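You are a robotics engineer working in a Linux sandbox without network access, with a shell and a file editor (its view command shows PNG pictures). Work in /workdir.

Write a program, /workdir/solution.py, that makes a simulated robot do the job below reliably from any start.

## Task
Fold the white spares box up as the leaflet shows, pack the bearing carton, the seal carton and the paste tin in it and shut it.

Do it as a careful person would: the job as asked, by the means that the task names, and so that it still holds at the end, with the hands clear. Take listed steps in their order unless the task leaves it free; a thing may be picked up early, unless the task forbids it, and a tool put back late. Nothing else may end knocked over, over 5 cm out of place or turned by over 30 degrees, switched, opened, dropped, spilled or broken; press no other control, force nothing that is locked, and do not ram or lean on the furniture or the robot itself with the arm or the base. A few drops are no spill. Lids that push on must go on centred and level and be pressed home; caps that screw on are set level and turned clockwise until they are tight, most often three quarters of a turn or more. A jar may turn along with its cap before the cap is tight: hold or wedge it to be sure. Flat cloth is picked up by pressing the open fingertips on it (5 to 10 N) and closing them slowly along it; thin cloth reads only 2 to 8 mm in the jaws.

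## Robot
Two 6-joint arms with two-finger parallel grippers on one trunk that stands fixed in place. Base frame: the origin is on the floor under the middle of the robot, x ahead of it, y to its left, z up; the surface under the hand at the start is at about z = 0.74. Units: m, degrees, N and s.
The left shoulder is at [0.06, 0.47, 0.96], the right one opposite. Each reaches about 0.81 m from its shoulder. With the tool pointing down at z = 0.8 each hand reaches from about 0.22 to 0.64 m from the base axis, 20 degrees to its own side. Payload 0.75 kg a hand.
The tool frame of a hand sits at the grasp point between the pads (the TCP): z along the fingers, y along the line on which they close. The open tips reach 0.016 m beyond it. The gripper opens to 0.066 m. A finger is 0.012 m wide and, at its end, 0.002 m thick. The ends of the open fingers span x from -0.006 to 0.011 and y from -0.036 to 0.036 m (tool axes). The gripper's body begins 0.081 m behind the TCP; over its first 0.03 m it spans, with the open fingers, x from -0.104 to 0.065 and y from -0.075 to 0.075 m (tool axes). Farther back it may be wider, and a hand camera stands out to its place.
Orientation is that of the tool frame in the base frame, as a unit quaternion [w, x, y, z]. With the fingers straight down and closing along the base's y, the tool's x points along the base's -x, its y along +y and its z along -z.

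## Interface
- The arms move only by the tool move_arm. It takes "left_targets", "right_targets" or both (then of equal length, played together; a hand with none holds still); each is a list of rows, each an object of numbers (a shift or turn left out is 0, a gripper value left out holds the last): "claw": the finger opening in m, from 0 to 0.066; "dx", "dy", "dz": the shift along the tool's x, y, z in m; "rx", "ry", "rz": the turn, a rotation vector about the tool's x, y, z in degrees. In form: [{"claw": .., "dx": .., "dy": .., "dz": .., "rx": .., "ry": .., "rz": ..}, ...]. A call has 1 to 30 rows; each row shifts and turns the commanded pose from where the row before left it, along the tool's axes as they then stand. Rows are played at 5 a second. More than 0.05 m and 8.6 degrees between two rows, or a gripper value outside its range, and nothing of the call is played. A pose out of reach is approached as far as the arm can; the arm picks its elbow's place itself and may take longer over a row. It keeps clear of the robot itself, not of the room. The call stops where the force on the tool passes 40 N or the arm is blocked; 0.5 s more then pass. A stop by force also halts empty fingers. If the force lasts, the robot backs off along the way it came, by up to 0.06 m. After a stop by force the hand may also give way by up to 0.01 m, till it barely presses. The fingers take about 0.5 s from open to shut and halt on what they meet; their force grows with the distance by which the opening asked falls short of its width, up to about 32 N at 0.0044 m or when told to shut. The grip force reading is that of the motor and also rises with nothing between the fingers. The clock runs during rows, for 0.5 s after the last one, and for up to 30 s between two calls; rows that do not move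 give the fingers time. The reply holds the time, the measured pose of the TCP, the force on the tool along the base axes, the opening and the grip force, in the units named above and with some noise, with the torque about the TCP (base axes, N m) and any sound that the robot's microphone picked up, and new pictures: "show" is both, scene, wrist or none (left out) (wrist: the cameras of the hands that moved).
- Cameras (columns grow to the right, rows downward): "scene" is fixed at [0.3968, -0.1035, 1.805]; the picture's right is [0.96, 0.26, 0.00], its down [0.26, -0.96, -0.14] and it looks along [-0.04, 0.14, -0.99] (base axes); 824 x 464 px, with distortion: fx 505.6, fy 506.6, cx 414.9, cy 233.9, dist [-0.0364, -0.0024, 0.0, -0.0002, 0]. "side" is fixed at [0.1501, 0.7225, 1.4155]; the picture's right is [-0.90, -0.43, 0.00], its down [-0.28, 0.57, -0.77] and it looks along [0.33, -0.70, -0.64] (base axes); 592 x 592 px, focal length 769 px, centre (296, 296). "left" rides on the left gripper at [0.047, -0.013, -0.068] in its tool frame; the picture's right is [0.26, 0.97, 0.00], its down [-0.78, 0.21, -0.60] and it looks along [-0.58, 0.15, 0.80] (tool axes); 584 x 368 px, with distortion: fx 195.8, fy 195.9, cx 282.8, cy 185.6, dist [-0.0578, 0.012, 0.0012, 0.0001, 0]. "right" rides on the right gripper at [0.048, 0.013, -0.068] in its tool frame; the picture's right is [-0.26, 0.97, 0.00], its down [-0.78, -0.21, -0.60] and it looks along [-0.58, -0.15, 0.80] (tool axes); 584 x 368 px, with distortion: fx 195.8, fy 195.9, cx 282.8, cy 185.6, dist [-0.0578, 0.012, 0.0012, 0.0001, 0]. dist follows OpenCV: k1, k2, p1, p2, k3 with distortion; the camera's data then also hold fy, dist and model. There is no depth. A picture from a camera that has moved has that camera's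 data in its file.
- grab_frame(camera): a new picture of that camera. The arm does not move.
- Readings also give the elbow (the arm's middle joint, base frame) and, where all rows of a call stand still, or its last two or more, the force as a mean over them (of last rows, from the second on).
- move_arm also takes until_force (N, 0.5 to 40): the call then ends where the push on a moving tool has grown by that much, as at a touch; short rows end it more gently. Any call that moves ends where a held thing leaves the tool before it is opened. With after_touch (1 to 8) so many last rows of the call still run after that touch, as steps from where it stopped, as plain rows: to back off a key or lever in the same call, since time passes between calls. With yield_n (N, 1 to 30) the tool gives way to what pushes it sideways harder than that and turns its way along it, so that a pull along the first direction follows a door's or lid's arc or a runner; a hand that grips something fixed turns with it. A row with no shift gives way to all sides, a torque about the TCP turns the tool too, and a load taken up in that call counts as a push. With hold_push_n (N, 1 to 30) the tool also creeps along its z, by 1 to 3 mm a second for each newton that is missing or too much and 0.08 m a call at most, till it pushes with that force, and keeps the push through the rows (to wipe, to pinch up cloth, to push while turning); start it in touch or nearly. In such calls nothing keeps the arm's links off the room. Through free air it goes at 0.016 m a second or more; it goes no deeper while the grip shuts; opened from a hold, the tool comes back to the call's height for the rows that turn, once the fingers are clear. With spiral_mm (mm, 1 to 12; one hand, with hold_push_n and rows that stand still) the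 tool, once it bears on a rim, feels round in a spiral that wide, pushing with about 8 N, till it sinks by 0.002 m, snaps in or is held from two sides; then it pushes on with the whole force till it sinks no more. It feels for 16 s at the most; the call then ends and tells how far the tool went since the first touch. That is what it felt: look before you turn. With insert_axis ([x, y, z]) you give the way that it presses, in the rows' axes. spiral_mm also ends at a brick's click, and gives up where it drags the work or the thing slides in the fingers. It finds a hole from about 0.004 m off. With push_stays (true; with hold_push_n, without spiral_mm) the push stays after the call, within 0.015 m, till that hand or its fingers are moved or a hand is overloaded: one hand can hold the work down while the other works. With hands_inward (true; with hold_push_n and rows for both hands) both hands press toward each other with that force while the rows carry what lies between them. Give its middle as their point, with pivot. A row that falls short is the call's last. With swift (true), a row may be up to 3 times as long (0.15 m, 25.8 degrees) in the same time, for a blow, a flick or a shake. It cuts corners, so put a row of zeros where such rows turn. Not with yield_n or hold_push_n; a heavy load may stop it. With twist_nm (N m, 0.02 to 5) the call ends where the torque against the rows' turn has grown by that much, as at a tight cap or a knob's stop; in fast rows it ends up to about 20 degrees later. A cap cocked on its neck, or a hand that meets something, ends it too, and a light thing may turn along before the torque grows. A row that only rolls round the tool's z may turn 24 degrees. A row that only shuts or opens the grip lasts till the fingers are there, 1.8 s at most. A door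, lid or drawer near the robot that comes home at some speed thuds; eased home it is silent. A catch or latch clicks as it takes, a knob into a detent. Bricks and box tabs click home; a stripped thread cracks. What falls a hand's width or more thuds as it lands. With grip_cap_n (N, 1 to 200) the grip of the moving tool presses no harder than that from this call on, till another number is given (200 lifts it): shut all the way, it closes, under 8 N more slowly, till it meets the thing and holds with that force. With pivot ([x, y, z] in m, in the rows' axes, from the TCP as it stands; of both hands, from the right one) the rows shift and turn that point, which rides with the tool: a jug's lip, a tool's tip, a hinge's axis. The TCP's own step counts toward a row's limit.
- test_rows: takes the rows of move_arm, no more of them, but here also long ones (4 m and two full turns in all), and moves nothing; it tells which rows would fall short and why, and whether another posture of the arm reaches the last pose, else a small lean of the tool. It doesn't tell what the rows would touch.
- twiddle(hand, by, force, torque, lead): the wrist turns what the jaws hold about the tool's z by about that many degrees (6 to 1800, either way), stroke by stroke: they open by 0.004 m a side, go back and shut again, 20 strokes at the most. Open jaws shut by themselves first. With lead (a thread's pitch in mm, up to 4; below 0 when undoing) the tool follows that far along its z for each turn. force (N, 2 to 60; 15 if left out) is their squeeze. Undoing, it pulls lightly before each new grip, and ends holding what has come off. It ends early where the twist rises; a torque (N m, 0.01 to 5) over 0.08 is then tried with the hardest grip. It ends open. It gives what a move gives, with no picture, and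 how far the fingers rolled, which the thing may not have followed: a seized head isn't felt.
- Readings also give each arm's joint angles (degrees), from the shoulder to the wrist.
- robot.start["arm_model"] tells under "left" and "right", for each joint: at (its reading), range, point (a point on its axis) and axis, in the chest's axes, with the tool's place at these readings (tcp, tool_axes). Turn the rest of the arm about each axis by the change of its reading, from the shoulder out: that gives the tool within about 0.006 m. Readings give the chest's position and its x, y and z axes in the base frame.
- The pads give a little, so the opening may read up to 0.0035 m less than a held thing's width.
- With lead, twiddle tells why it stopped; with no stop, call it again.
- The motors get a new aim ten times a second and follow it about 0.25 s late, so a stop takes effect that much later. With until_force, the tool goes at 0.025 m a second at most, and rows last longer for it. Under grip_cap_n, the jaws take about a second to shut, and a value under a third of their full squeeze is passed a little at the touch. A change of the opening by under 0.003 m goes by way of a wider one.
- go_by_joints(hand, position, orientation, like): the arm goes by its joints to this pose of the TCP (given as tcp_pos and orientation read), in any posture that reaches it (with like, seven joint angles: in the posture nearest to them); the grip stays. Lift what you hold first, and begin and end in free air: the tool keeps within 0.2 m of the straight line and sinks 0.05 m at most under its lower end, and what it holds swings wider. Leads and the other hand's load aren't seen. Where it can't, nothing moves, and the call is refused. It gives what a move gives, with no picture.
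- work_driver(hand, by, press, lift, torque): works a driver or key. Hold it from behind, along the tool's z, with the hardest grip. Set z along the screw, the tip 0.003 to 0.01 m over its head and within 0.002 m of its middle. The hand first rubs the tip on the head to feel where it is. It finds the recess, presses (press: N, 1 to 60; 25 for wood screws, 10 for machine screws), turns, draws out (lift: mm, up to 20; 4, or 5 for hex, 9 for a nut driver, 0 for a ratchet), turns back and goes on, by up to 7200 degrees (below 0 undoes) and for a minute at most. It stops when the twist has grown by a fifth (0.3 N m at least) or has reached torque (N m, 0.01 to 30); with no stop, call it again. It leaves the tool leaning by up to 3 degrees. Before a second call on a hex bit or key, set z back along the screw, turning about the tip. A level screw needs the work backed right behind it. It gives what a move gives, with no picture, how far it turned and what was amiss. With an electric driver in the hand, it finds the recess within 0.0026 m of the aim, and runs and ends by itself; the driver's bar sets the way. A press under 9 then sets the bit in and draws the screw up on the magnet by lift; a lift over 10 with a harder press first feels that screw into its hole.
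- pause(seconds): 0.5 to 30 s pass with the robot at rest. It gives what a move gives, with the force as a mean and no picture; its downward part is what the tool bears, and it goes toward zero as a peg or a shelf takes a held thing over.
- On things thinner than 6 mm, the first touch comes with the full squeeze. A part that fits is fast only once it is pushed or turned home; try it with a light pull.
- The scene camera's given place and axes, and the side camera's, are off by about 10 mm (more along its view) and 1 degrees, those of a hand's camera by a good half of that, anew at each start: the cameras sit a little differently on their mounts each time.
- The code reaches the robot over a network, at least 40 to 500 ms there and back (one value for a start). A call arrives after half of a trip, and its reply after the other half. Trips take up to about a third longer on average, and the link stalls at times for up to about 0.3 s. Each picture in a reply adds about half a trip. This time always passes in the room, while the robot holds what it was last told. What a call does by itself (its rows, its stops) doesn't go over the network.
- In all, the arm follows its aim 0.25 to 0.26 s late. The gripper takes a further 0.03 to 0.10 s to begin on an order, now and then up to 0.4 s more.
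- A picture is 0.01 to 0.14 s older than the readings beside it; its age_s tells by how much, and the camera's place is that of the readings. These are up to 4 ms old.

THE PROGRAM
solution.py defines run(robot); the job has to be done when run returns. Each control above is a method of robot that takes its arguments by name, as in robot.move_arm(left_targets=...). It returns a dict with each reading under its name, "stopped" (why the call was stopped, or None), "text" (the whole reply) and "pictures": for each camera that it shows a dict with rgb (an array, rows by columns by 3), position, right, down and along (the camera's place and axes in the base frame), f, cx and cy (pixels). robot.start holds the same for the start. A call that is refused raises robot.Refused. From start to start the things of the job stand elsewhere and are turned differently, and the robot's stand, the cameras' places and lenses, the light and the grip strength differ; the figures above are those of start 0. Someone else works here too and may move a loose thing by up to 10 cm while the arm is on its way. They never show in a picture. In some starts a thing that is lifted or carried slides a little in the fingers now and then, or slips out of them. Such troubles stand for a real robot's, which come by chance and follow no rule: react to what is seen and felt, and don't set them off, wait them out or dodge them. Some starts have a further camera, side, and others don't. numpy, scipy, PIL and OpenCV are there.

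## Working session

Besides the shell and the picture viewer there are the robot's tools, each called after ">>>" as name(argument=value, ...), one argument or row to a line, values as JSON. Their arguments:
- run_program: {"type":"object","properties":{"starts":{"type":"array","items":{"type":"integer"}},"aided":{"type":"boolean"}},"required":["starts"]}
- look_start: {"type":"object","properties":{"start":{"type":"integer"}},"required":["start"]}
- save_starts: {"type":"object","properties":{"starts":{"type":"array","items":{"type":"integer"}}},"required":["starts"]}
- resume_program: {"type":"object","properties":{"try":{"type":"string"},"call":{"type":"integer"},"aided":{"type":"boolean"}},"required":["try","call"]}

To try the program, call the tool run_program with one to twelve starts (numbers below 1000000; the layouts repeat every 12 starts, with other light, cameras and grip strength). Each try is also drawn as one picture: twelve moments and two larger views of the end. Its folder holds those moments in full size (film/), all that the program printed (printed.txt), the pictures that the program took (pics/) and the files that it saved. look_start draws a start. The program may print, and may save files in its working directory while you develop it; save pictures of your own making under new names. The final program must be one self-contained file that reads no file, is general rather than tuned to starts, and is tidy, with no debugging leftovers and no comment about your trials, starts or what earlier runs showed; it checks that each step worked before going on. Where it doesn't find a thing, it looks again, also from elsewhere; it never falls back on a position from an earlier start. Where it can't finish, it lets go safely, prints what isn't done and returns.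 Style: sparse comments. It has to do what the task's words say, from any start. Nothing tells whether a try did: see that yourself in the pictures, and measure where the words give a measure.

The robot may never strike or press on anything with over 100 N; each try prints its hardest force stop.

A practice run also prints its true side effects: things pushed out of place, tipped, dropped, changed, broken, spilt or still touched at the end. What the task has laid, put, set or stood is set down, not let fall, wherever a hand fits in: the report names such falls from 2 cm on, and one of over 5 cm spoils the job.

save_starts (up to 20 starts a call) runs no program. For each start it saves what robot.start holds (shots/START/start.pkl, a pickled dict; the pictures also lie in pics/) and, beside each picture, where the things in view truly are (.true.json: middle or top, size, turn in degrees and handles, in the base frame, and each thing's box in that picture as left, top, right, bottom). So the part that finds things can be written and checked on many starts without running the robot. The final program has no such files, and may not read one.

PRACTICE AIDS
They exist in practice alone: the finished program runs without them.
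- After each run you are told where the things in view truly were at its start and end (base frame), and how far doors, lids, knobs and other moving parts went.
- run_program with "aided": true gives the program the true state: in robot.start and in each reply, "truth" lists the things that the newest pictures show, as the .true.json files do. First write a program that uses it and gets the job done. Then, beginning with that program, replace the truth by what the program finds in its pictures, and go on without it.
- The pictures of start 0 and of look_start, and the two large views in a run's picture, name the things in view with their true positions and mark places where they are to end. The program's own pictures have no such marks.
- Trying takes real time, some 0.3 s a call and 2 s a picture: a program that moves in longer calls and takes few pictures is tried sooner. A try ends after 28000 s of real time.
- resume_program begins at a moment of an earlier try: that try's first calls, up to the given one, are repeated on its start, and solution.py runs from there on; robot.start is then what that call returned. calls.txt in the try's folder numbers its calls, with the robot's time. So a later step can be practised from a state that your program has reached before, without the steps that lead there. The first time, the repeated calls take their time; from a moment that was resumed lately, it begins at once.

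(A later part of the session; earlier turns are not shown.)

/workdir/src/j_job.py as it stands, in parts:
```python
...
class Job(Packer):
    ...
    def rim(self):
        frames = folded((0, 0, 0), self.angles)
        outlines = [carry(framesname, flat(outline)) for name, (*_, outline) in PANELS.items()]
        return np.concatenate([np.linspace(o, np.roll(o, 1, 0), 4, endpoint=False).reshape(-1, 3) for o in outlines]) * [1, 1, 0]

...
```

```bash
cd /workdir; cat src/cc_*.py dev/h.py; cat dev/ev.py; cat solution.py; cat dev/build.py
```

```text
# ---------------------------------------------------------------- the table and what lies on it

CELL = .004
XS, YS = np.arange(0, 1.1, CELL), np.arange(-.95, .8, CELL)
WHITE, WOOD = np.array([220, 217, 210]), np.array([170, 145, 112])


def tint(rgb):
    level = np.log(rgb + 5)
    return level[..., :2] - level[..., 1:]


def features(rgb):
    return np.dstack([tint(rgb), .8 * np.log(rgb[..., 1] + 5)])


def disc(radius):
    return cv2.getStructuringElement(cv2.MORPH_ELLIPSE, (2 * radius + 1,) * 2)


def opened(mask):
    return cv2.morphologyEx(mask.astype(np.uint8), cv2.MORPH_OPEN, disc(2)) > 0


def patches(mask, least):
    count, labels, stats, _ = cv2.connectedComponentsWithStats(mask.astype(np.uint8))
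    return [labels == k for k in range(1, count) if stats[k, cv2.CC_STAT_AREA] >= least]


def hull(mask):
    return cv2.convexHull(cv2.findNonZero(mask.astype(np.uint8)))[:, 0]


def cells(points):
    return (np.asarray(points)[..., :2] - [XS[0], YS[0]]) / CELL


def read_map(values, points):
    return map_coordinates(values, np.moveaxis(cells(points), -1, 0)[::-1], order=1, mode='nearest')


def covered(polygon):
    return cv2.fillPoly(np.zeros((len(YS), len(XS)), np.uint8), [np.int32(np.round(polygon))], 1) > 0


def away_from(mask):
    return cv2.distanceTransform((~mask).astype(np.uint8), cv2.DIST_L2, 5) * CELL


def blank_outline(place):
    return carry(on_table(place), np.pad(mirrored(OUTLINE), ((0, 0), (0, 1))) * MM)


class Tabletop:
    """Where the table is and where it is bare, from a picture with the flat blank in it."""

    def __init__(self, picture, place):
        view = picture.from_above(XS, YS, TABLE)
        colour, value = cv2.GaussianBlur(tint(view), (0, 0), 1.2), view.max(2)
        off_blank = away_from(covered(cells(blank_outline(place))))
        lit = value > .45 * np.median(value[off_blank == 0])
        levels = np.dstack([colour * [1.3, 1], .25 * cv2.GaussianBlur(np.log(value + 5), (0, 0), .7)]).astype(np.float32)
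        change = norm(cv2.morphologyEx(levels, cv2.MORPH_GRADIENT, disc(1)), axis=2)
        beside = lit & (off_blank > .016) & (off_blank < .04)
        even = lit & (off_blank > .004) & (change < max(.02, 2.2 * np.percentile(change[beside], 35)))
        wood, white = np.median(colour[beside & even], 0), np.median(colour[lit & (off_blank == 0)], 0)
        parts = [p for p in patches(cv2.erode(even.astype(np.uint8), disc(2)), 50)
                 if (p & beside).any() and norm(np.median(colour[p & beside], 0) - wood) < .07]
        touching = np.array([(p & beside).sum() for p in parts])
        core = np.any(np.array(parts)[touching > .15 * touching.max()], 0)
        bare = away_from(core) < .015
        table = covered(hull(bare | (away_from(off_blank > 0) > .06)))
        self.depth = away_from(~table) - away_from(table)
        weights = cv2.GaussianBlur(np.dstack([levels, np.ones_like(value)]) * core[..., None], (0, 0), 12)
        plain = norm(levels - weights[..., :3] / (weights[..., 3:] + 1e-9), axis=2) < .06
        self.clutter = opened(~bare & ~plain & (off_blank > .02) & (self.depth > .015))
        pale = opened(lit & ~bare & (off_blank > .02) & (norm(colour - white, axis=2) < .17))
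        rims = [sheet & (away_from(bare) < .016) & (self.depth > .02) for sheet in patches(pale, 1200)]
        rim = max(rims, key=lambda r: (r & (off_blank < .25)).sum(), default=np.zeros(1))
        self.boards = [self.board(rim, place)] if rim.sum() > 40 else []
        self.bare = bare

    @staticmethod
    def board(rim, place):
        """A block for the leaflet, which leans back from the edge that it stands on."""
        rim = np.argwhere(rim)[:, ::-1] * CELL + [XS[0], YS[0]]
        best = (0,)
        for a in np.arctan2(*place[1::-1]) + np.radians(np.arange(-45, 46)):
            depth, along = (rim @ rot('z', a)[:2, :2]).T
            foot = depth < np.percentile(depth, 3) + .012
            best = max(best, (foot.sum(), a, np.percentile(depth, 3), along[foot].min(), along[foot].max()))
        _, a, depth, low, high = best
        foot = pose(rot('z', a)) @ pose(rot('y', np.radians(25)), [depth, (low + high) / 2, TABLE])
        return foot @ pose(p=[.06, 0, .16]), np.array([.06, max(.21, .42 - (high - low) / 2), .17])

    def forget(self, item):
        self.clutter &= away_from(covered(cells(carry(on_table(item.place), item.ring())))) > .03

    def inside(self, points):
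        return read_map(self.depth, points)

    def clear(self, points):
        return read_map(away_from(self.clutter) - away_from(~self.clutter), points)


class Item:
    """A thing to be packed, known by its size and its print."""

    def __init__(self, name, size, colour, is_round=False):
        self.name, self.size, self.colour, self.is_round = name, np.array(size) * MM, np.array(colour), is_round
        self.place, self.packed = None, False

    def ring(self, scale=1.):
        if self.is_round:
            ring = [(np.cos(a) / 2, np.sin(a) / 2, 0) for a in np.linspace(0, 2 * np.pi, 20, endpoint=False)]
        else:
            ring = [(-.5, -.5, 0), (.5, -.5, 0), (.5, .5, 0), (-.5, .5, 0)]
        return np.array(ring) * self.size * scale

    def foot(self):
        return np.concatenate([self.ring([x, y, 0]) for x, y in product((0, .5, 1), repeat=2)])

    def block(self):
        return on_table(self.place) @ pose(p=(CARD * self.packed + self.size[2] / 2) * UP), self.size / 2

    def likeness(self, yaw, foot, ground):
        """How it looks from above at 1.5 mm a pixel, when its foot seems shifted by so much."""
        def strip(length, width, offset):
            return (self.ring([length, width, 0]) + [0, offset * self.size[1], 0]) @ rot('z', yaw).T

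        top, drawn = strip(1, 1, 0), np.full((168, 168, 3), .75 * ground, np.float32)
        if self.is_round:
            layers = ((np.r_[top, top + foot], .6 * ground), (top, WHITE), (strip(.87, .87, 0), self.colour),
                      (strip(.6, .6, 0), .8 * self.colour + .2 * WHITE))
        else:
            layers = ((np.r_[top, top + foot], .6 * self.colour), (top, self.colour), (strip(.88, .58, -.13), .92 * WHITE),
                      (strip(.76, .18, -.04), .6 * WHITE), (strip(.55, .12, .32), .7 * self.colour + .3 * WHITE))
        for points, colour in layers:
            cv2.fillConvexPoly(drawn, cv2.convexHull(np.int32((points[:, :2] * 2000 + 83.5) * 8)), colour.tolist(), shift=3)
        return features(cv2.GaussianBlur(cv2.resize(drawn, (56, 56), interpolation=cv2.INTER_AREA), (0, 0), 1.2))

    def match(self, picture, x, y, z, ground, yaws):
        near = np.arange(-39.5, 40) * 1.5 * MM
        seen = features(cv2.GaussianBlur(picture.from_above(x + near, y + near, z), (0, 0), .9))
        sight, found = picture.pose[:3, 3] - [x, y, z - self.size[2]], []
        for yaw in [0.] if self.is_round else yaws:
            pattern = self.likeness(yaw, sight * self.size[2] / sight[2], ground)
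            own = norm(pattern - pattern[0, 0], axis=2) > .001
            scores = cv2.matchTemplate(seen, pattern, cv2.TM_CCOEFF_NORMED, mask=np.uint8(own))
            _, score, _, (u, v) = cv2.minMaxLoc(np.where(np.abs(scores) < 1, scores, 0))
            drawn, real = (f[own][:, :2] - f[own][:, :2].mean(0) for f in (pattern, seen[v:v + 56, u:u + 56]))
            vivid = (drawn * real).sum() / (drawn * drawn).sum()
            found.append((score - max(0, .3 - vivid), (x + near[u + 28] - .00075, y + near[v + 28] - .00075, yaw)))
        return max(found)

    def sight(self, picture, table, middle, reach, on_card=False):
        """The best match within reach of a point: its score and its place."""
        z, ground = TABLE + self.size[2] + CARD * on_card, WHITE * .85 if on_card else WOOD
        xs, ys = (np.arange(c - reach - .06, c + reach + .06, CELL) for c in middle[:2])
        view = picture.from_above(xs, ys, z)
        around = cv2.medianBlur(view.astype(np.uint8), 31).astype(np.float32)
        hue = unit(tint(self.colour) - tint(ground))
        along, across = np.moveaxis((tint(view) - tint(around)) @ [[hue[0], -hue[1]], [hue[1], hue[0]]], -1, 0)
        strength = np.clip(along - np.abs(across) - .08, 0, .6) * (np.minimum(view.max(2), around.max(2)) > 30)
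        strength = cv2.morphologyEx(cv2.GaussianBlur(strength, (0, 0), 4), cv2.MORPH_TOPHAT, disc(14))
        strength *= table.inside(np.stack(np.meshgrid(xs, ys), -1)) > -.02
        best = (0, (0, 0, 0))
        for _ in range(12):
            _, peak, _, (i, j) = cv2.minMaxLoc(strength[15:-15, 15:-15])
            cv2.circle(strength, (i + 15, j + 15), 11, 0, -1)
            if peak < .015 or best[0] > .72:
                break
            found = self.match(picture, xs[i + 15], ys[j + 15], z, ground, np.radians(range(0, 360, 15)))
            if found[0] > best[0] - .15:
                x, y, yaw = found[1]
                best = max(best, self.match(picture, x, y, z, ground, yaw + np.radians(np.arange(-12, 12.1, 1.5))))
        return best[0], np.array(best[1])


def spares():
    return [Item('bearing carton', (58, 34, 19), (55, 120, 80)), Item('seal carton', (56, 46, 18), (220, 125, 55)),
            Item('paste tin', (44, 44, 19), (55, 90, 140), True)]


"""dev harness: loads src, counts calls, checkpoints, records pictures with truth"""
import glob,pickle,os,time,sys,traceback
os.environ.setdefault('OMP_NUM_THREADS','1');os.environ.setdefault('OPENBLAS_NUM_THREADS','1')
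for _f in sorted(glob.glob(os.environ.get('SRC','/workdir/src')+'/*.py')): exec(compile(open(_f).read(),_f,'exec'))
cv2.setNumThreads(1)
np.set_printoptions(precision=1,suppress=True,linewidth=170)
LIVE=os.path.basename(os.path.dirname(os.getcwd()))=='runs'
if LIVE: OUT=sys.stdout;sys.stdout=open('log.txt','w',buffering=1)
OPT=dict(cheat=True,full=False,until=9)
class Spy:
    def __init__(s,r): s.r=r;s.start=r.start;s.Refused=r.Refused;s.n=0;s.truth={};s.t=0;s.fresh=set();s.bad=0;s.keep=False
    def __getattr__(s,k):
        f=getattr(s.r,k)
        def g(**a):
            s.n+=1;r=f(**a);s.t=r.get('t',s.t)
            if r.get('truth') and not s.keep: s.fresh=set()
            for t in r.get('truth') or []:
                n=t['name'].replace('white spares box','box').replace('box ','');s.truth[n]=t;s.fresh.add(n)
            for l in r['text'].split('\n'):
                if not l.startswith(('t:','left_','right_','chest','taken','stops so')) and 'allow a turn' not in l: print('\n   [%d] %s'%(s.n,l[:160].replace('; the commanded pose is now the measured one','')))
            s.bad+='out of reach' in r['text']
            assert s.bad<12
            return r
        return g
NAMES={'right side':'side-','left side':'side+','right front ear':'front ear-','left front ear':'front ear+','right back ear':'back ear-','left back ear':'back ear+','front wall':'front','wall top':'top','inner wall':'inner','back wall':'back','lid':'lid','right lid wing':'wing-','left lid wing':'wing+','lid flap':'tuck'}
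SHORT=dict(zip(NAMES.values(),'Sn Sf Efn Eff Ebn Ebf F T I B L Wn Wf K'.split()))
def raw_place(job):
    T=job.robot.truth;b=T['box'];x0=np.r_[b['centre'][:2],np.radians(b['yaw']%360-180)]
    ks=[k for k in('right side','left side','front wall','back wall') if k in job.robot.fresh]
    P=[crease(NAMES[k])[:3,3] for k in ks];Q=[T[k]['pivot'] for k in ks]
    if 'box' in job.robot.fresh or len(ks)<2: P.append([0,0,0]);Q.append(b['centre'])
    P,Q=np.array(P),np.array(Q)
    return least_squares(lambda x:np.r_[(carry(on_table(x),P)-Q)[:,:2].ravel(),(x[2]-x0[2])*.06],x0).x
def true_state(job):
    if 'box' not in job.robot.truth or 'off' not in job.__dict__: return None,None
    B=job.off@on_table(raw_place(job))
    return np.r_[B[:2,3],np.arctan2(B[1,0],B[0,0])],{v:job.robot.truth[k]['now'] for k,v in NAMES.items() if k in job.robot.truth}
def angles_text(A,was={},by=1.5): return ' '.join('%s%.0f'%(v,A[k]) for k,v in SHORT.items() if k in A and abs(A[k]-was.get(k,0))>by)
def ints(m): return ','.join('%d'%v for v in np.round(np.ravel(np.array(m,float))))
def _trace(j,name,arm,*more,full=False):
    if j.rehearsing: return
    if name=='gap':
        if more[0]<.003: print('!GAP%s%d'%(arm.hand[0],more[0]*1e3),end=' ')
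        return
    if arm is None:
        text,score,*place=more;s=''
        if place:
            s=ints(place[0]*[1e3,1e3,57.3]);t=j.robot.truth.get(text)
            if t and 'off' in j.__dict__: s+=' err '+ints(np.r_[(place[0][:2]-carry(j.off,t['centre'])[:2])*1e3,0 if 'tin' in text else (np.degrees(place[0][2])-t['yaw']+90)%180-90])
        print(('\n%d '%j.robot.n if name!='cal' else '')+'%s %.2f %s;'%(text,score,s),end=' ');return
    if more: print('\n%d'%j.robot.n,name,arm.hand[0].upper(),*[ints(m) for m in more],end=': ');j.seen=dict(j.angles);return
    e=on_table(j.place)[:3,:3].T@(arm.tip-arm.step.pose)[:3,3]*1e3
    if full and OPT['full']: j.look('side' if 'side' in j.cameras else 'scene')
    place,A=true_state(j);s=''
    if A is not None:
        if full: s=angles_text(A,j.seen,2)+(' b'+ints((place-j.place)*[1e3,1e3,57.3]) if norm((place-j.place)*[1,1,.1])>.004 else '');j.seen=A
        elif name in A: s='%.0f'%(A[name]+(A.get('top',0) if name=='inner' else 0))
    print('%s o%.0f e%s F%.0f |'%(s,arm.opening*1e3,ints(e),norm(arm.force)),end=' ')
Job.trace=_trace
_pinit=Picture.__init__
def pinit(s,data): _pinit(s,data);s.data={k:v for k,v in data.items() if k!='rgb'}
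Picture.__init__=pinit
_place=Picture.place
def pplace(s,*a): s.placed=a;return _place(s,*a)
Picture.place=pplace
def pack_picture(p): return dict(p.data,png=cv2.imencode('.png',p.rgb,[cv2.IMWRITE_PNG_COMPRESSION,1])[1],placed=p.__dict__.get('placed',(p.pose,(.0005,.0005),[])))
def unpack_picture(d):
    p=Picture(dict(d,rgb=cv2.imdecode(d['png'],1)))
    if 'placed' in d: p.hand=None if d['placed'][1][0]<.001 else 1;return p.place(*d['placed'])
    p.pose=d['pose'];p.hand=d['hand'];p.balls=d.get('balls')
    if p.hand is None: return p.place(p.pose,(.0005,.0005),p.balls)
    own=np.c_[balls(Arm('left'),*p.hand)[1],RADII][:FINGERS]
    return p.place(p.pose,(.006,.002),np.r_[p.balls,own])
def record(j,kind,pictures,parts):
    place,A=true_state(j)
    if LIVE:
        os.makedirs('rec',exist_ok=True)
        pickle.dump(dict(kind=kind,pictures=[pack_picture(p) for p in pictures],parts=parts,place=j.place,angles=dict(j.angles),true_place=place,true_angles=A,
            tilt=j.robot.truth.get('box',{}).get('tilt'),items=j.items,phase=j.phase),open('rec/%04d_%s.pk'%(j.robot.n,kind),'wb'))
    return place,A
_measure,_stayed,_locate,_anchor=Job.measure,Job.stayed,Job.locate,Job.anchor
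def _m(j,pictures,part):
    parts=(part,)
    place,A=record(j,'loc',pictures,parts);p0,A0=j.place,dict(j.angles);r=1,99
    if OPT['cheat'] is True: j.place,j.angles=place,A
    else: r=_measure(j,pictures,part)
    print('=>',ints(j.place*[1e3,1e3,57.3]),angles_text(j.angles,A0,2.5),'%.2f/%d'%r,end=' ')
    if place is not None and OPT['cheat'] is not True:
        d=(j.place-place)*[1e3,1e3,57.3];fresh=[v for k,v in NAMES.items() if k in j.robot.fresh and v!='top']
        e={n:bend(j.angles,n)-bend(A,n) for n in fresh};t=' '.join('%s%.0f'%(SHORT[n],bend(A,n)) for n in fresh if abs(e[n])>(3.5 if n in parts else 6))
        if np.abs(d).max()>2.5 or t: print('  !!TRUE',ints(d),t,end=' ')
        if OPT['cheat']=='rescue' and (np.abs(d).max()>8 or any(abs(e.get(n,0))>15 for n in parts[:1])): print('RESCUED',end=' ');j.place,j.angles=place,A
    if j.robot.truth.get('box',{}).get('tilt'): print('TILT',j.robot.truth['box']['tilt'],end=' ')
    return r
def stayed(j,picture):
    place,A=record(j,'peek',[picture],())
    true=place is None or norm((place-j.place)*[1,1,.15])<.005
    if OPT['cheat'] is True: return true
    r=_stayed(j,picture)
    if r!=true and place is not None: print('!!PEEK',r,ints((place-j.place)*[1e3,1e3,57.3]),end=' ')
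    return r
_spot=Job.spot
def spot(j,item,picture,middle,reach):
    if reach<.5: record(j,'item',[picture],(item.name,middle,reach))
    return _spot(j,item,picture,middle,reach)
Job.spot=spot
def locate(j,*a,**k): j.robot.fresh=set();j.robot.keep=True;_locate(j,*a,**k);j.robot.keep=False;save(j)
def anchor(j):
    _anchor(j)
    if 'box' in j.robot.truth: j.look('scene');j.off=on_table(j.place)@inv(on_table(raw_place(j)))
Job.measure,Job.stayed,Job.locate,Job.anchor=_m,stayed,locate,anchor
def key(r): return '%.2f_%s'%(r['t'],'_'.join('%.4f'%v for v in list(r['left_tcp_pos'])+list(r['right_tcp_pos'])))
def save(j):
    if not LIVE: return
    os.makedirs('ck',exist_ok=True);f=os.path.abspath('ck/%04d.ck'%j.robot.n)
    pickle.dump(({k:v for k,v in j.__dict__.items() if k not in('robot','reply')},j.robot.n,j.robot.truth),open(f,'wb'))
    print(key(j.reply),f,file=open('/workdir/dev/index.txt','a'));print('(ck %d)'%j.robot.n,end=' ')
PHASES='survey fold_sides fold_ears fold_front fold_lid pack_all close'.split()
def begin(robot):
    j=Job(Spy(robot));j.phase=0;j.cameras=list(robot.start.get('pictures') or [])
    if robot.start['t']>1:
        num=lambda k:np.array(k.split('_'),float)*[.003,1,1,1,1,1,1];me='_'+os.getcwd().split('_')[-1]+'/'
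        f=min((norm(num(k)-num(key(robot.start))),f) for k,f in map(str.split,open('/workdir/dev/index.txt')) if me in f and OPT.get('run','') in f)[1]
        d,j.robot.n,j.robot.truth=pickle.load(open(f,'rb'));j.__dict__.update(d);j.note(robot.start);print('resumed',f)
        j.robot.fresh=set(j.robot.truth)
    return j
def main(robot,**opt):
    OPT.update(opt);j=begin(robot);t0=time.time()
    try:
        for j.phase in range(j.phase,min(len(PHASES),OPT['until']+1)):
            print('\n## %s t=%d'%(PHASES[j.phase],j.robot.t),end=' ');getattr(j,PHASES[j.phase])()
            if j.phase==0: j.phase=1;j.look('scene');save(j)
        end='DONE'
    except (Failed,robot.Refused) as e: end='FAILED %s: %s'%(PHASES[j.phase],e);j.leave()
    except Exception as e: traceback.print_exc(file=sys.stdout);end='CRASH %r'%e
    A=true_state(j)[1]
    end+=' n=%d t=%d real=%d cpu=%d %s'%(j.robot.n,j.robot.t,time.time()-t0,time.process_time(),angles_text(A or j.angles))
    print('\n'+end)
    if LIVE: print(end,file=OUT)
    return j
def load_job(path):
    f=sorted(glob.glob('/workdir/runs/%s*/ck/*%s.ck'%tuple((path+'/').split('/')[:2])))[-1]
    j=Job.__new__(Job);d,n,tr=pickle.load(open(f,'rb'));j.__dict__.update(d);j.tr=tr;return j
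"""evaluate measure on records: ev.py runglob [partregex]"""
from ov import *
from multiprocessing import Pool
def one(f):
    ps=pickle.load(open(f,'rb'))['parts'];part='lid' if 'lid' in ps else (*ps,'floor')[0]
    if sys.argv[2:] and not re.search(sys.argv[2],part): return
    r=rec(f);t=time.process_time();A0=r['angles']
    if 'side' in part and A0.get(part)==86: A0.update(zip(family(part),(86,-36,-36)))
    pl,A=measure(r['pictures'],r['place'],A0,part);t=time.process_time()-t
    T={**r['angles'],**r['true_angles']}
    d=(pl-r['true_place'])*[1e3,1e3,57.3];e=bend(A,part)-bend(T,part)+(A['back']-T['back'] if part=='lid' else 0)
    return f,d,e,part,t,bend(T,part),seek_place(r['pictures'][0],pl,A,.003,[0])[1],share_found(r['pictures'],pl,A,family(part)),bend(A,'back')-bend(T,'back')
R=[r for r in Pool(2).map(one,sorted(glob.glob('/workdir/runs/%s*/rec/*loc.pk'%sys.argv[1])),4) if r]
pickle.dump(R,open('/tmp/ev.pk','wb'))
for f,d,e,part,t,T,w,s,b in R:
    if abs(e)>4 or np.abs(d*[1,1,3]).max()>4 or w<.6 or abs(b)>8: print(f[14:-7].replace('/rec',''),ints(d),'%s %.0f%+.0f B%+.0f (%.1f/%d) w%.2f'%(part,T,e,b,*s,w))
D=np.array([r[1] for r in R]);print(len(R),'t %.2f'%np.mean([r[4] for r in R]),'place med',np.median(D,0),'p90',np.percentile(np.abs(D),90,0),'whole',np.percentile([r[6] for r in R],[0,5,50]).round(2).tolist())
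for n in NAMED:
    v=[r[2] for r in R if n==r[3]]
    if v: print('%s n%d %.1f/%.1f;'%(SHORT.get(n,n),len(v),np.median(v),np.percentile(np.abs(v),90)),end=' ')
print()
import sys; sys.path.insert(0,'/workdir/dev')
import h
def run(robot): h.main(robot,cheat='rescue',full=False)
"""build.py [out] : src -> one file"""
import glob,re,sys
s='\n\n\n'.join(open(f).read().strip('\n') for f in sorted(glob.glob('/workdir/src/*.py')))+'\n'
s=re.sub(r'^ *self\.trace\(.*\n','',s,flags=re.M)
compile(s,'s','exec');open(sys.argv[1] if sys.argv[1:] else '/workdir/solution.py','w').write(s);print(s.count('\n'),'lines',max(map(len,s.split('\n'))))
```

```bash
cd /workdir; sed -i 's/framesname/frames[name]/' src/j_job.py; for s in 14 18; do echo "== $s"; awk '/## fold_front/,0' runs/048_start$s/log.txt | cut -c1-700 | head -50; done
```

```text
== 14
## fold_front t=929 
444 inner L 12,0,1 8 33,56,42: 1 o57 e0,3,1 F27 | 10 o57 e0,1,0 F26 | 20 o56 e1,-1,0 F25 | 30 o56 e2,-2,0 F31 | 38 o53 e3,-3,0 F28 | => 381,-32,3 Sn87 I4 0.78/52 (ck 464) 
464 slide L 0,0,-1 405,-25,3:  o2 e0,0,-2 F16 | => 404,-26,3  0.87/89 (ck 479) 
479 front L -35,0,1 15,-30,46,30,0 -70,35,0,-90: F10 T12 I46 o0 e6,1,6 F4 | F79 T-0 I21 b3,-3,-2 o0 e1,-2,1 F12 | F90 T14 I49 b3,-3,-2 o44 e-1,-2,2 F13 | T18 I136 b3,-3,-2 o30 e-6,-4,-5 F12 | T43 I128 o15 e-8,-6,-9 F6 | 
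   [494] stopped in row 1 (right hand): the force on the tool passed its limit at 40 N (the readings are from after the stop)

494 TROUBLE the front wall is not locked (an arm was stopped in row 1 (right hand): the force on the tool passed its limit at 40 N) 0.00 ; 
   [496] stopped in row 5 (left hand): the held thing left the tool

   [497] stopped (left hand): the held thing left the tool
=> 409,-14,2 F49 T39 I71 0.80/46   !!TRUE 0,0,0 I100 (ck 509) 
509 front L -35,0,1 15,-30,46,30,0 -70,40,0,-90: Efn89 F52 T26 I74 o0 e2,-1,4 F3 | F84 o0 e-1,-2,1 F10 | Efn92 Eff91 F78 o45 e0,2,-5 F12 | F90 T40 I122 o30 e-4,3,-10 F14 | T57 o9 e-5,-2,-10 F2 | 
527 top R 77: Sn90 Efn90 F90 T60 I120 o9 e-5,1,-10 F5 |  o0 e0,0,1 F10 |  o0 e0,0,1 F14 |  o0 e0,0,1 F25 |  o0 e0,0,1 F26 | T66 I114 o0 e0,0,0 F29 | 
   [540] heard: click, click
T83 I97 o13 e-4,2,-10 F8 |  o9 e-4,1,-10 F10 |  o31 e-3,2,-10 F2 | T89 I91 o0 e0,-2,-2 F29 | => 407,-15,1  0.77/17 (ck 556) 
## fold_lid t=1155 
556 wing+ R 10,-10,-1 8 33,47,43: 0 o50 e1,1,0 F28 | 10 o50 e0,0,0 F25 | 21 o49 e-1,0,0 F21 | 31 o46 e0,0,0 F23 | 37 o41 e0,0,-1 F21 | => 400,-13,-1 Wf14 0.80/62 (ck 576) 
576 wing+ R 10,-10,-1 22 47,43,92: 15 o60 e4,0,0 F28 | 32 o59 e0,-1,0 F23 | 51 o55 e0,-1,0 F22 | 69 o50 e0,-1,1 F20 | 87 o44 e1,0,2 F24 | => 399,-15,-1 Wf19 0.84/62 (ck 597) 
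597 wing+ R 10,-10,-1 24 47,37,103: 21 o59 e4,1,0 F28 | 39 o56 e1,0,0 F21 | 59 o52 e0,0,0 F22 | 79 o46 e1,0,1 F20 | 114 o27 e-2,1,-2 F22 | => 394,-15,-1 Wf61 0.81/30 (ck 618) 
618 wing+ R 10,-10,-1 41 40,6,172: 66 o57 e-1,0,0 F27 | 86 o49 e0,0,0 F23 | 96 o46 e-1,0,0 F21 | 107 o42 e-2,0,-1 F20 | 115 o39 e-1,0,-1 F22 | 166 o9 e4,1,3 F25 | => 389,-14,-2 Wf93 0.82/53 (ck 639) 
639 slide R 0,0,1 425,-30,8:  o2 e-1,1,-1 F17 | => 424,-30,8  0.79/92 (ck 654) 
654 wing- R -10,0,-1 8 33,47,43: 1 o48 e-1,1,0 F23 | 10 o48 e-1,0,0 F26 | 20 o47 e2,1,0 F29 | 30 o46 e4,2,0 F28 | 39 o45 e4,2,0 F32 | => 432,-29,8 Wn13 0.78/39 (ck 674) 
674 wing- R 15,0,1 22 47,43,91: 13 o56 e-3,-1,1 F27 | 29 o54 e0,0,0 F26 | 45 o52 e3,1,-1 F30 | 62 o49 e4,1,0 F33 | 78 o45 e4,1,1 F33 | => 439,-27,7  0.81/32 (ck 694) 
694 wing- R -10,0,1 27 40,23,124: 37 o57 e-2,0,0 F26 | 51 o53 e1,0,-1 F26 | 65 o49 e3,1,-1 F29 | 80 o44 e4,1,0 F31 | 104 o33 e7,2,-1 F25 | 123 o18 e6,2,-1 F25 | => 453,-23,9 Wn63 0.80/54 (ck 715) 
715 wing- R -10,0,1 42 26,9,172: 66 o56 e-1,0,0 F24 | 79 o49 e0,1,-1 F26 | 85 o49 e1,1,-1 F28 | 89 o48 e2,1,-1 F28 | 96 o46 e4,1,-2 F26 | 160 o15 e2,2,2 F35 | => 465,-20,9  0.76/54 (ck 737) 
737 slide R 0,0,1 425,-30,8:  o2 e1,1,-1 F10 | => 424,-31,8  0.70/78 (ck 752) 
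752 wing- R -10,0,1 44 26,9,172: 89 o52 e-1,0,0 F24 | 89 o51 e-1,0,0 F28 | 89 o51 e0,0,-1 F26 | 89 o51 e1,1,-1 F30 | 95 o47 e4,1,-2 F24 | 163 o14 e2,2,1 F34 | => 437,-28,9 Wn95 0.75/51 (ck 774) 
774 slide R 0,0,1 415,-20,1:  o2 e-1,1,0 F14 | => 413,-15,1  0.71/82 (ck 791) 
791 tuck R 0,0,-1 8 33,47,43: 1 o49 e0,-2,0 F23 | 11 o48 e-1,-2,0 F27 | 22 o48 e0,-1,0 F28 | 32 o47 e0,-1,0 F30 | 39 o44 e2,-1,0 F28 | => 410,-8,2 K14 0.73/66 (ck 811) 
811 tuck R 0,0,-1 22 47,43,91: 16 o62 e-1,-7,0 F26 | 27 o56 e0,-3,0 F26 | 44 o54 e1,-2,0 F27 | 61 o50 e3,0,1 F32 | 78 o46 e4,0,2 F34 | => 412,0,2  0.75/54 (ck 831) 
831 tuck R 0,0,1 28 47,26,124: 40 o58 e0,-2,0 F21 | 60 o52 e0,-2,0 F28 | 80 o44 e2,1,-1 F28 | 99 o36 e3,2,-1 F33 | 122 o24 e4,3,-2 F30 | => 412,5,2 K65 0.80/72 (ck 852) 
852 lid R 1,46,1 -20,-10,8,30,-45: Eff90 L61 o2 e0,-1,0 F19 | => 412,8,2  0.81/163 (ck 877) 
877 lid R 0,0,-1 0,5,22,-30,90: Eff90 L64 o0 e0,-2,-2 F11 | B6 L72 o0 e-1,1,-1 F6 | B10 o0 e2,-1,-3 F9 | B22 L60 o0 e4,-2,-1 F22 | B58 L39 o0 e4,5,13 F8 | B78 o0 e4,5,15 F6 | B90 L29 o0 e2,6,15 F10 | => 412,8,2  0.39/0 => 412,8,2  0.36/21 => 412,8,2  0.28/20 
FAILED fold_lid: the box cannot be made out n=941 t=1945 real=1754 cpu=124 Sn90 Sf89 Efn90 Eff90 Ebn92 Ebf90 F89 T87 I92 B43 L35 Wn94 Wf90 K65
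== 18
## fold_front t=769 
379 inner L 0,0,1 8 33,56,42: 1 o56 e0,4,1 F28 | 10 o56 e0,1,0 F27 | 20 o55 e1,0,0 F28 | 29 o55 e1,-2,0 F30 | 39 o54 e2,-4,0 F30 | => 380,-28,3 I4 0.84/91 (ck 399) 
399 slide L 0,0,-1 405,-25,3:  o2 e0,0,-1 F16 | => 405,-21,2  0.88/117 (ck 416) 
416 front L -35,0,1 15,-30,46,30,0 -70,35,0,-90: F10 T12 I46 o0 e5,1,7 F7 | Ebf97 F70 T1 I21 b4,-7,-3 o0 e1,-1,1 F11 | F90 T13 I46 b4,-7,-3 o44 e-1,-2,2 F14 | T88 I76 b4,-7,-3 o31 e-5,-5,-3 F12 | Ebf92 T72 I101 b4,-6,-3 o14 e-6,-11,-1 F5 | 
   [432] stopped in row 1 (left hand): the held thing left the tool

435 top R 68: F90 T77 I103 b6,-4,-2 o9 e-5,-7,-1 F10 |  b6,-4,-2 o0 e5,6,28 F11 |  b6,-4,-2 o0 e5,3,19 F4 |  b6,-4,-2 o0 e2,-2,7 F3 |  b6,-4,-2 o0 e0,-4,-2 F4 |  b6,-4,-2 o0 e-1,-7,-6 F6 |  b8,-1,0 o13 e-4,-2,-6 F6 |  b8,0,1 o9 e-4,-2,-7 F7 |  b8,0,1 o0 e0,-7,-6 F11 |  b8,0,1 o13 e-4,-1,-7 F5 |  b9,1,1 o9 e-4,-1,-7 F9 |  b9,1,1 o0 e0,-7,-6 F13 |  b9,1,1 o13 e-3,0,-7 F5 |  b9,1,1 o9 e-3,0,-8 F12 |  b9,1,1 o0 e0,-7,-6 F15 |  b9,1,1 o13 e-3,0,-8 F5 |  b9,2,2 o9 e-3,0,-8 F7 |  b9,2,2 o30 e-2,-1,-6 F4 |  b9,2,2 o0 e-1,-7,-6 F16 | => 415,-19,4 F87 T85 I91 0.76/11 (ck 473) 
473 front L -35,0,1 15,-30,46,30,0 -70,35,0,-90: !!PEEK False -1,-1,1 
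483 TROUBLE the front wall is not locked (the box is not where it was) 0.00 ; => 415,-19,4 T87 0.74/15 (ck 495) 
495 front L -35,0,1 15,-30,46,30,0 -70,35,0,-90: !!PEEK False -1,0,1 
504 TROUBLE the front wall is not locked (the box is not where it was) 0.00 ; => 414,-20,4  0.76/19 (ck 516) 
516 front L -35,0,1 15,-30,46,30,0 -70,35,0,-90: !!PEEK False 0,0,0 
525 TROUBLE the front wall is not locked (the box is not where it was) 0.00 ; => 414,-20,4  0.77/20 (ck 537) 
FAILED fold_front: the front wall is not locked (the box is not where it was) n=537 t=1072 real=1126 cpu=72 Sn89 Sf89 Efn90 Eff90 Ebn90 Ebf91 F90 T77 I102
```

```bash
cd /workdir; for s in 12 15 16 17 19 20 21 22 23; do echo "== $s"; grep -E '^[0-9]+ (front L|top R)|^   \[|^T[0-9]|^ o' runs/048_start$s/log.txt | cut -c1-420 ; done
```

```text
== 12
512 front L -35,0,1 15,-30,46,30,0 -70,35,0,-90: F8 T12 I47 o0 e5,1,5 F5 | F78 T-0 I22 b4,-3,-2 o0 e1,-2,1 F11 | F90 T17 I48 b4,-3,-2 o45 e-1,-1,1 F15 | T96 I64 b4,-3,-2 o30 e-5,-3,-4 F15 | T69 I109 b4,-3,-2 o10 e-5,-6,-2 F8 | 
528 top R 73: 
   [529] stopped in row 1 (left hand): the held thing left the tool
   [531] heard: click, click
   [585] stopped in row 2 (right hand): the held thing left the tool
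== 15
   [109] stopped in row 2 (right hand): the held thing left the tool
478 front L -35,0,1 15,-30,46,30,0 -70,35,0,-90: Sn88 Ebn91 F11 T12 I45 o0 e7,1,7 F5 | F78 T-0 I22 b3,-2,-2 o0 e2,-1,1 F11 | Eff91 F90 T17 I50 b3,-2,-2 o45 e0,-2,1 F14 | Efn90 T65 I96 b3,-2,-2 o30 e-4,-1,-4 F11 | T68 I112 b3,-2,-2 o9 e-5,-4,-6 F14 | 
   [494] stopped in row 1 (left hand): the held thing left the tool
497 top R 73: Sn88 Efn90 Ebn91 F90 T66 I114 b4,-1,-1 o9 e-4,-3,-7 F6 |  b4,-1,-1 o0 e8,11,30 F7 |  b4,-1,-1 o0 e13,4,18 F3 |  b4,-1,-1 o0 e11,1,10 F4 |  b4,-1,-1 o0 e8,-2,2 F9 |  b4,-1,-1 o0 e8,-2,1 F11 | T69 I109 b4,-1,-1 o13 e-4,-2,-7 F5 |  b5,0,-1 o8 e-4,-1,-7 F6 |  b5,0,-1 o0 e9,-2,1 F18 |  b5,0,-1 o14 e-4,0,-7 F8 |  b5,1,0 o8 e-4,0,-10 F5 |  b5,1,0 o0 e9,-3,1 F12 | T73 I106 b5,1,0 o14 e-5,1,-9 F15 |  b6,2,1 o9 e
   [519] heard: click, click
T79 I100 b6,2,1 o13 e-4,1,-9 F4 |  b6,2,1 o9 e-4,1,-9 F8 |  b6,2,1 o30 e-4,1,-9 F10 |  b6,2,1 o0 e8,-4,-1 F20 | => 411,-22,4 F87 0.69/23   !!TRUE -1,0,0 Sn89 (ck 535) 
== 16
   [387] stopped in row 2 (left hand): the held thing left the tool
440 front L -35,0,1 15,-30,46,30,0 -70,35,0,-90: F8 T12 I46 b2,-2,-1 o0 e6,1,5 F5 | F71 T1 I21 b4,-6,-3 o0 e1,0,0 F13 | F91 T13 I46 b4,-6,-3 o44 e1,-2,3 F14 | T20 I137 b4,-6,-3 o31 e-4,-6,-2 F12 | T41 I129 b4,-3,-3 o15 e-5,-10,-6 F13 | 
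   [456] stopped in row 3 (left hand): the held thing left the tool
459 top R 73: Efn90 Eff90 F90 T60 I119 b5,0,-2 o9 e-5,-3,-7 F6 |  b5,0,-2 o0 e0,1,2 F7 |  b5,0,-2 o0 e0,1,2 F16 |  b5,0,-2 o0 e0,1,1 F24 |  b5,0,-2 o0 e0,1,1 F25 | T71 I110 b6,1,-1 o0 e0,0,0 F27 | 
   [472] heard: click, click
T84 I97 b6,1,-1 o13 e-4,0,-8 F14 |  b7,2,0 o8 e-4,0,-8 F7 |  b7,2,0 o30 e-3,1,-8 F5 | T93 I88 b7,2,0 o0 e0,-1,-2 F31 | => 411,-24,3  0.74/16 (ck 488) 
   [757] stopped in row 2 (right hand): the held thing left the tool
== 17
422 front L -35,0,1 15,-30,46,30,0 -70,30,0,-90: Sn89 F8 T12 I47 o0 e5,1,5 F5 | F83 T-0 I22 b2,-4,-2 o0 e3,-5,12 F15 | F91 T15 I50 b2,-4,-2 o44 e-1,-3,2 F15 | Efn90 T25 I130 b2,-4,-2 o31 e-6,-5,-5 F14 | T56 I123 b2,-3,-1 o9 e-7,-6,-10 F16 | 
439 top R 74: Sn89 Ebf89 F90 T60 I120 o9 e-6,-1,-10 F4 |  o0 e-1,1,2 F6 |  o0 e-1,1,1 F16 | T76 I104 o0 e-1,0,0 F22 | 
   [450] heard: click, click
T80 I101 o0 e-1,0,-1 F21 | I99 b1,-1,-3 o30 e-5,2,-10 F3 | T82 b1,-1,-3 o0 e-1,-1,-1 F26 | => 387,-44,-3  0.77/15 (ck 465) 
== 19
   [123] stopped in row 7 (left hand): the held thing left the tool
   [124] stopped (left hand): the held thing left the tool
   [460] stopped in row 2 (left hand): the held thing left the tool
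491 front L -35,0,1 15,-30,46,30,0 -70,35,0,-90: F11 T12 I45 o0 e6,1,7 F6 | F83 T0 I22 b3,-3,-2 o0 e4,-4,11 F13 | F90 T14 I49 b3,-3,-2 o44 e-1,-2,2 F14 | T20 I134 b3,-3,-2 o30 e-6,-4,-3 F13 | T47 I127 o12 e-7,-6,-9 F3 | 
   [507] stopped in row 1 (left hand): the held thing left the tool
510 top R 77: Efn90 F90 T60 I119 b4,3,-1 o9 e-5,1,-10 F4 |  b4,3,-1 o0 e4,6,30 F5 |  b4,3,-1 o0 e5,-1,19 F5 |  b4,3,-1 o0 e3,-4,8 F4 |  b4,3,-1 o0 e2,-8,0 F4 |  b4,3,-1 o0 e0,-11,-8 F6 | T56 b4,4,0 o11 e-6,1,-10 F3 |  b4,3,0 o8 e-5,1,-10 F6 |  b4,3,0 o0 e0,-11,-8 F7 |  b4,3,0 o14 e-5,1,-10 F11 |  b5,4,0 o8 e-5,1,-10 F16 |  b5,3,0 o0 e1,-11,-8 F11 | T57 b5,4,0 o14 e-4,2,-10 F15 |  b5,4,0 o8 e-4,2,-10 F10 |  b5,4,0 o0 
   [540] stopped in row 6 (left hand): the held thing left the tool
   [541] stopped (left hand): the held thing left the tool
576 front L -35,0,1 15,-30,46,30,0 -70,40,0,-90: Efn90 F52 T24 I75 o0 e4,-3,7 F4 | F85 o0 e-1,-1,1 F12 | Efn92 Eff92 F91 o43 e0,-4,13 F22 | 
   [591] stopped in row 16 (left hand): the force on the tool passed its limit at 40 N (the readings are from after the stop)
602 front L -35,0,1 15,-30,46,30,0 -70,40,0,-90: Eff93 Ebn91 Ebf88 T24 I75 o0 e2,-1,4 F4 | F86 o0 e0,-2,2 F13 | F80 o45 e0,2,-4 F12 | Sf90 Eff90 F72 T9 I111 o45 e-2,0,5 F19 |  o45 e-2,-8,5 F12 | 
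620 top R 87: Sf90 Efn90 Ebn91 F73 T9 I111 o45 e-2,-7,5 F10 |  o0 e-1,-1,2 F7 |  o0 e-1,-1,1 F14 |  o0 e0,-1,1 F22 |  o0 e0,-1,1 F28 |  o0 e0,0,1 F32 |  o44 e-1,-7,4 F11 |  o44 e-1,-7,4 F11 |  o0 e0,0,1 F34 |  o44 e-1,-6,4 F12 |  o44 e-1,-6,4 F10 |  o0 e0,0,1 F32 |  o44 e-1,-6,4 F11 |  o44 e-1,-6,4 F11 |  o0 e0,0,1 F33 |  o44 e-1,-6,4 F11 |  o44 e-1,-6,4 F10 |  o44 e-1,-6,4 F10 |  o0 e0,0,1 F32 | => 419,-11,2 F48 T38
655 front L -35,0,1 15,-30,46,30,0 -70,40,0,-90: Efn89 Eff88 Ebn90 Ebf89 F52 T18 I75 o0 e2,-1,4 F4 | F86 o0 e-1,-2,2 F11 | Efn92 Eff92 F81 T21 o44 e0,2,-4 F12 | Efn90 Eff90 F90 T40 I124 o30 e-5,4,-10 F15 | T57 o9 e-6,-2,-10 F11 | 
673 top R 78: Sf90 Efn90 Ebn90 Ebf89 F90 T60 I120 o9 e-4,2,-10 F6 |  o0 e0,2,2 F6 |  b2,3,0 o0 e0,2,2 F14 |  b2,3,0 o0 e0,2,2 F23 |  b2,3,0 o0 e0,2,2 F24 |  b2,3,0 o0 e0,1,1 F28 | 
   [686] heard: click, click
T82 I98 o12 e-4,3,-10 F13 |  b2,3,0 o8 e-4,2,-10 F3 |  o30 e-3,3,-10 F8 | T88 I92 o0 e0,-1,-1 F30 | => 418,-11,1  0.80/13 (ck 702) 
   [776] stopped in row 2 (right hand): the force on the tool passed its limit at 40 N (the readings are from after the stop)
== 20
   [172] right hand out of reach, approached as far as the arm can: row 7 (row 7: the arm would meet the robot's body; short by 0.005 m and 0.0 degrees)
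669 front L 35,-30,1 30,-20,8,30,90 70,-20,0,90: T19 I50 o0 e6,7,6 F4 | F87 T6 I23 o0 e4,-3,10 F6 | Eff100 F91 T22 I48 o44 e-1,-1,1 F14 | Sn84 Efn90 Eff92 T29 I104 o32 e0,-8,19 F26 | Eff90 T37 I113 o23 e1,-11,16 F17 | 
685 top R 73: 
   [686] stopped in row 5 (left hand): the held thing left the tool
   [688] stopped (left hand): the held thing left the tool
736 front L 35,-20,1 30,-20,22,90,-90 70,-35,17,90: Efn89 Eff88 T34 o0 e1,-2,1 F4 | Sf80 Eff110 F88 T30 I64 o0 e-2,-3,-1 F13 | Efn92 Eff92 F80 o44 e-3,2,-5 F15 | Sn87 Sf88 Efn90 Eff90 F89 T48 I112 o30 e-9,0,-11 F19 | T59 I120 o9 e-8,-1,-10 F21 | 
   [753] stopped in row 1 (left hand): the held thing left the tool
756 top R 75: Sn88 Sf89 F90 T60 I119 o9 e-6,-1,-10 F6 |  o0 e-1,3,15 F13 |  o0 e0,0,6 F3 |  o0 e-1,-1,1 F11 |  o0 e0,-1,1 F16 |  o0 e0,-1,1 F21 | T71 I108 o13 e-5,0,-10 F5 | T74 o9 e-5,-1,-10 F11 |  o0 e0,-2,-1 F22 | 
   [772] heard: click, click
T81 I99 o13 e-4,1,-10 F10 |  o9 e-4,0,-10 F6 |  o30 e-2,2,-9 F8 |  o0 e0,-2,-1 F25 | => 388,-159,-29 Sn87 F97 0.58/10   !!TRUE 2,-1,0 Sf89 F90 (ck 789) 
   [1032] stopped in row 1 (right hand): the held thing left the tool
== 21
   [209] stopped in row 2 (right hand): the held thing left the tool
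488 front L -35,0,1 15,-30,46,30,0 -70,35,0,-90: F8 T12 I46 o0 e5,2,5 F5 | F84 T-0 I22 b4,-3,-2 o0 e4,-5,11 F15 | F90 T15 I50 b4,-3,-2 o44 e-1,-3,1 F14 | T19 I135 b4,-3,-2 o31 e-6,-4,-2 F11 | T44 I128 b3,-2,-1 o14 e-7,-7,-8 F8 | 
505 top R 73: Efn90 F90 T60 I119 b4,0,-1 o9 e-6,-2,-9 F5 |  b5,1,-1 o0 e-1,2,2 F15 |  b5,2,-1 o0 e-1,3,2 F19 |  b5,2,-1 o0 e0,2,2 F19 | T67 I113 b5,2,-1 o0 e-1,2,1 F23 | T71 I109 b5,2,-1 o0 e-1,1,0 F28 | 
   [518] heard: click, click
T84 I96 b5,2,-1 o13 e-5,0,-9 F1 |  b5,2,0 o8 e-5,0,-9 F3 |  b5,2,0 o31 e-4,-1,-9 F10 | T91 I89 b5,2,0 o0 e-1,0,-2 F33 | => 408,-25,3  0.76/26 (ck 534) 
   [800] stopped in row 1 (right hand): the held thing left the tool
== 22
   [458] stopped in row 2 (left hand): the held thing left the tool
486 front L -35,0,1 15,-30,46,30,0 -70,35,0,-90: F8 T12 I47 o0 e5,2,5 F5 | F73 T0 I21 b3,-5,-3 o0 e2,0,0 F12 | F90 T14 I48 b3,-5,-3 o44 e-1,-3,2 F13 | Efn90 T19 I136 b3,-5,-3 o31 e-4,-5,-1 F8 | T41 I129 b2,-2,-2 o15 e-6,-8,-6 F6 | 
   [502] stopped in row 2 (left hand): the held thing left the tool
   [503] stopped (left hand): the held thing left the tool
505 top R 73: Sn90 Efn90 F90 T60 I120 o9 e-7,-4,-8 F3 |  o0 e-1,0,1 F9 |  o0 e-1,0,1 F15 |  o0 e-1,0,1 F19 |  o0 e-1,0,1 F23 | T64 I116 o0 e-1,0,0 F25 | T69 I109 o13 e-6,-4,-6 F12 | T72 o9 e-6,-4,-6 F5 | 
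   [520] heard: click, click
T80 I101 o0 e-1,-1,-1 F29 | T86 I95 o30 e-6,-4,-6 F7 | T90 I90 o0 e-1,-2,-2 F30 | => 409,-29,2  0.77/28 (ck 535) 
== 23
   [160] right hand out of reach, approached as far as the arm can: row 5 (row 5: the arm would meet the robot's body; short by 0.013 m and 1.0 degrees)
   [498] right hand out of reach, approached as far as the arm can: row 1 (row 1: the arm would meet the robot's body; short by 0.005 m and 1.0 degrees)
615 front L 35,-20,1 30,-20,22,60,-135 70,-35,9,90: Eff92 F5 T12 I51 o0 e6,6,6 F6 | F88 T-1 I25 b2,-3,-1 o0 e9,-4,20 F15 | F91 T15 I57 o44 e-1,-2,0 F16 | Sf88 Efn90 Eff90 T18 I133 b2,-3,-1 o30 e-7,-5,-9 F15 | T43 I127 b2,-3,-1 o16 e-8,-6,-10 F7 | 
631 top R 75: 
   [635] stopped in row 9 (left hand): the held thing left the tool
   [637] stopped (left hand): the held thing left the tool
   [638] stopped in row 1 (left hand): the held thing left the tool
   [649] heard: click, click
T81 I100 b9,-2,0 o0 e0,1,-2 F30 | T90 I90 b9,-4,0 o30 e-2,2,-9 F4 |  b9,-4,0 o0 e1,0,-3 F32 | => 384,-162,-28  0.78/8 (ck 665) 
   [716] stopped in row 2 (right hand): the held thing left the tool
   [898] stopped in row 2 (right hand): the force on the tool passed its limit at 40 N (the readings are from after the stop)
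   [1080] right hand out of reach, approached as far as the arm can: row 1 (row 1: the arm can't take that pose from this posture; short by 0.0 m and 3.0 degrees)
```

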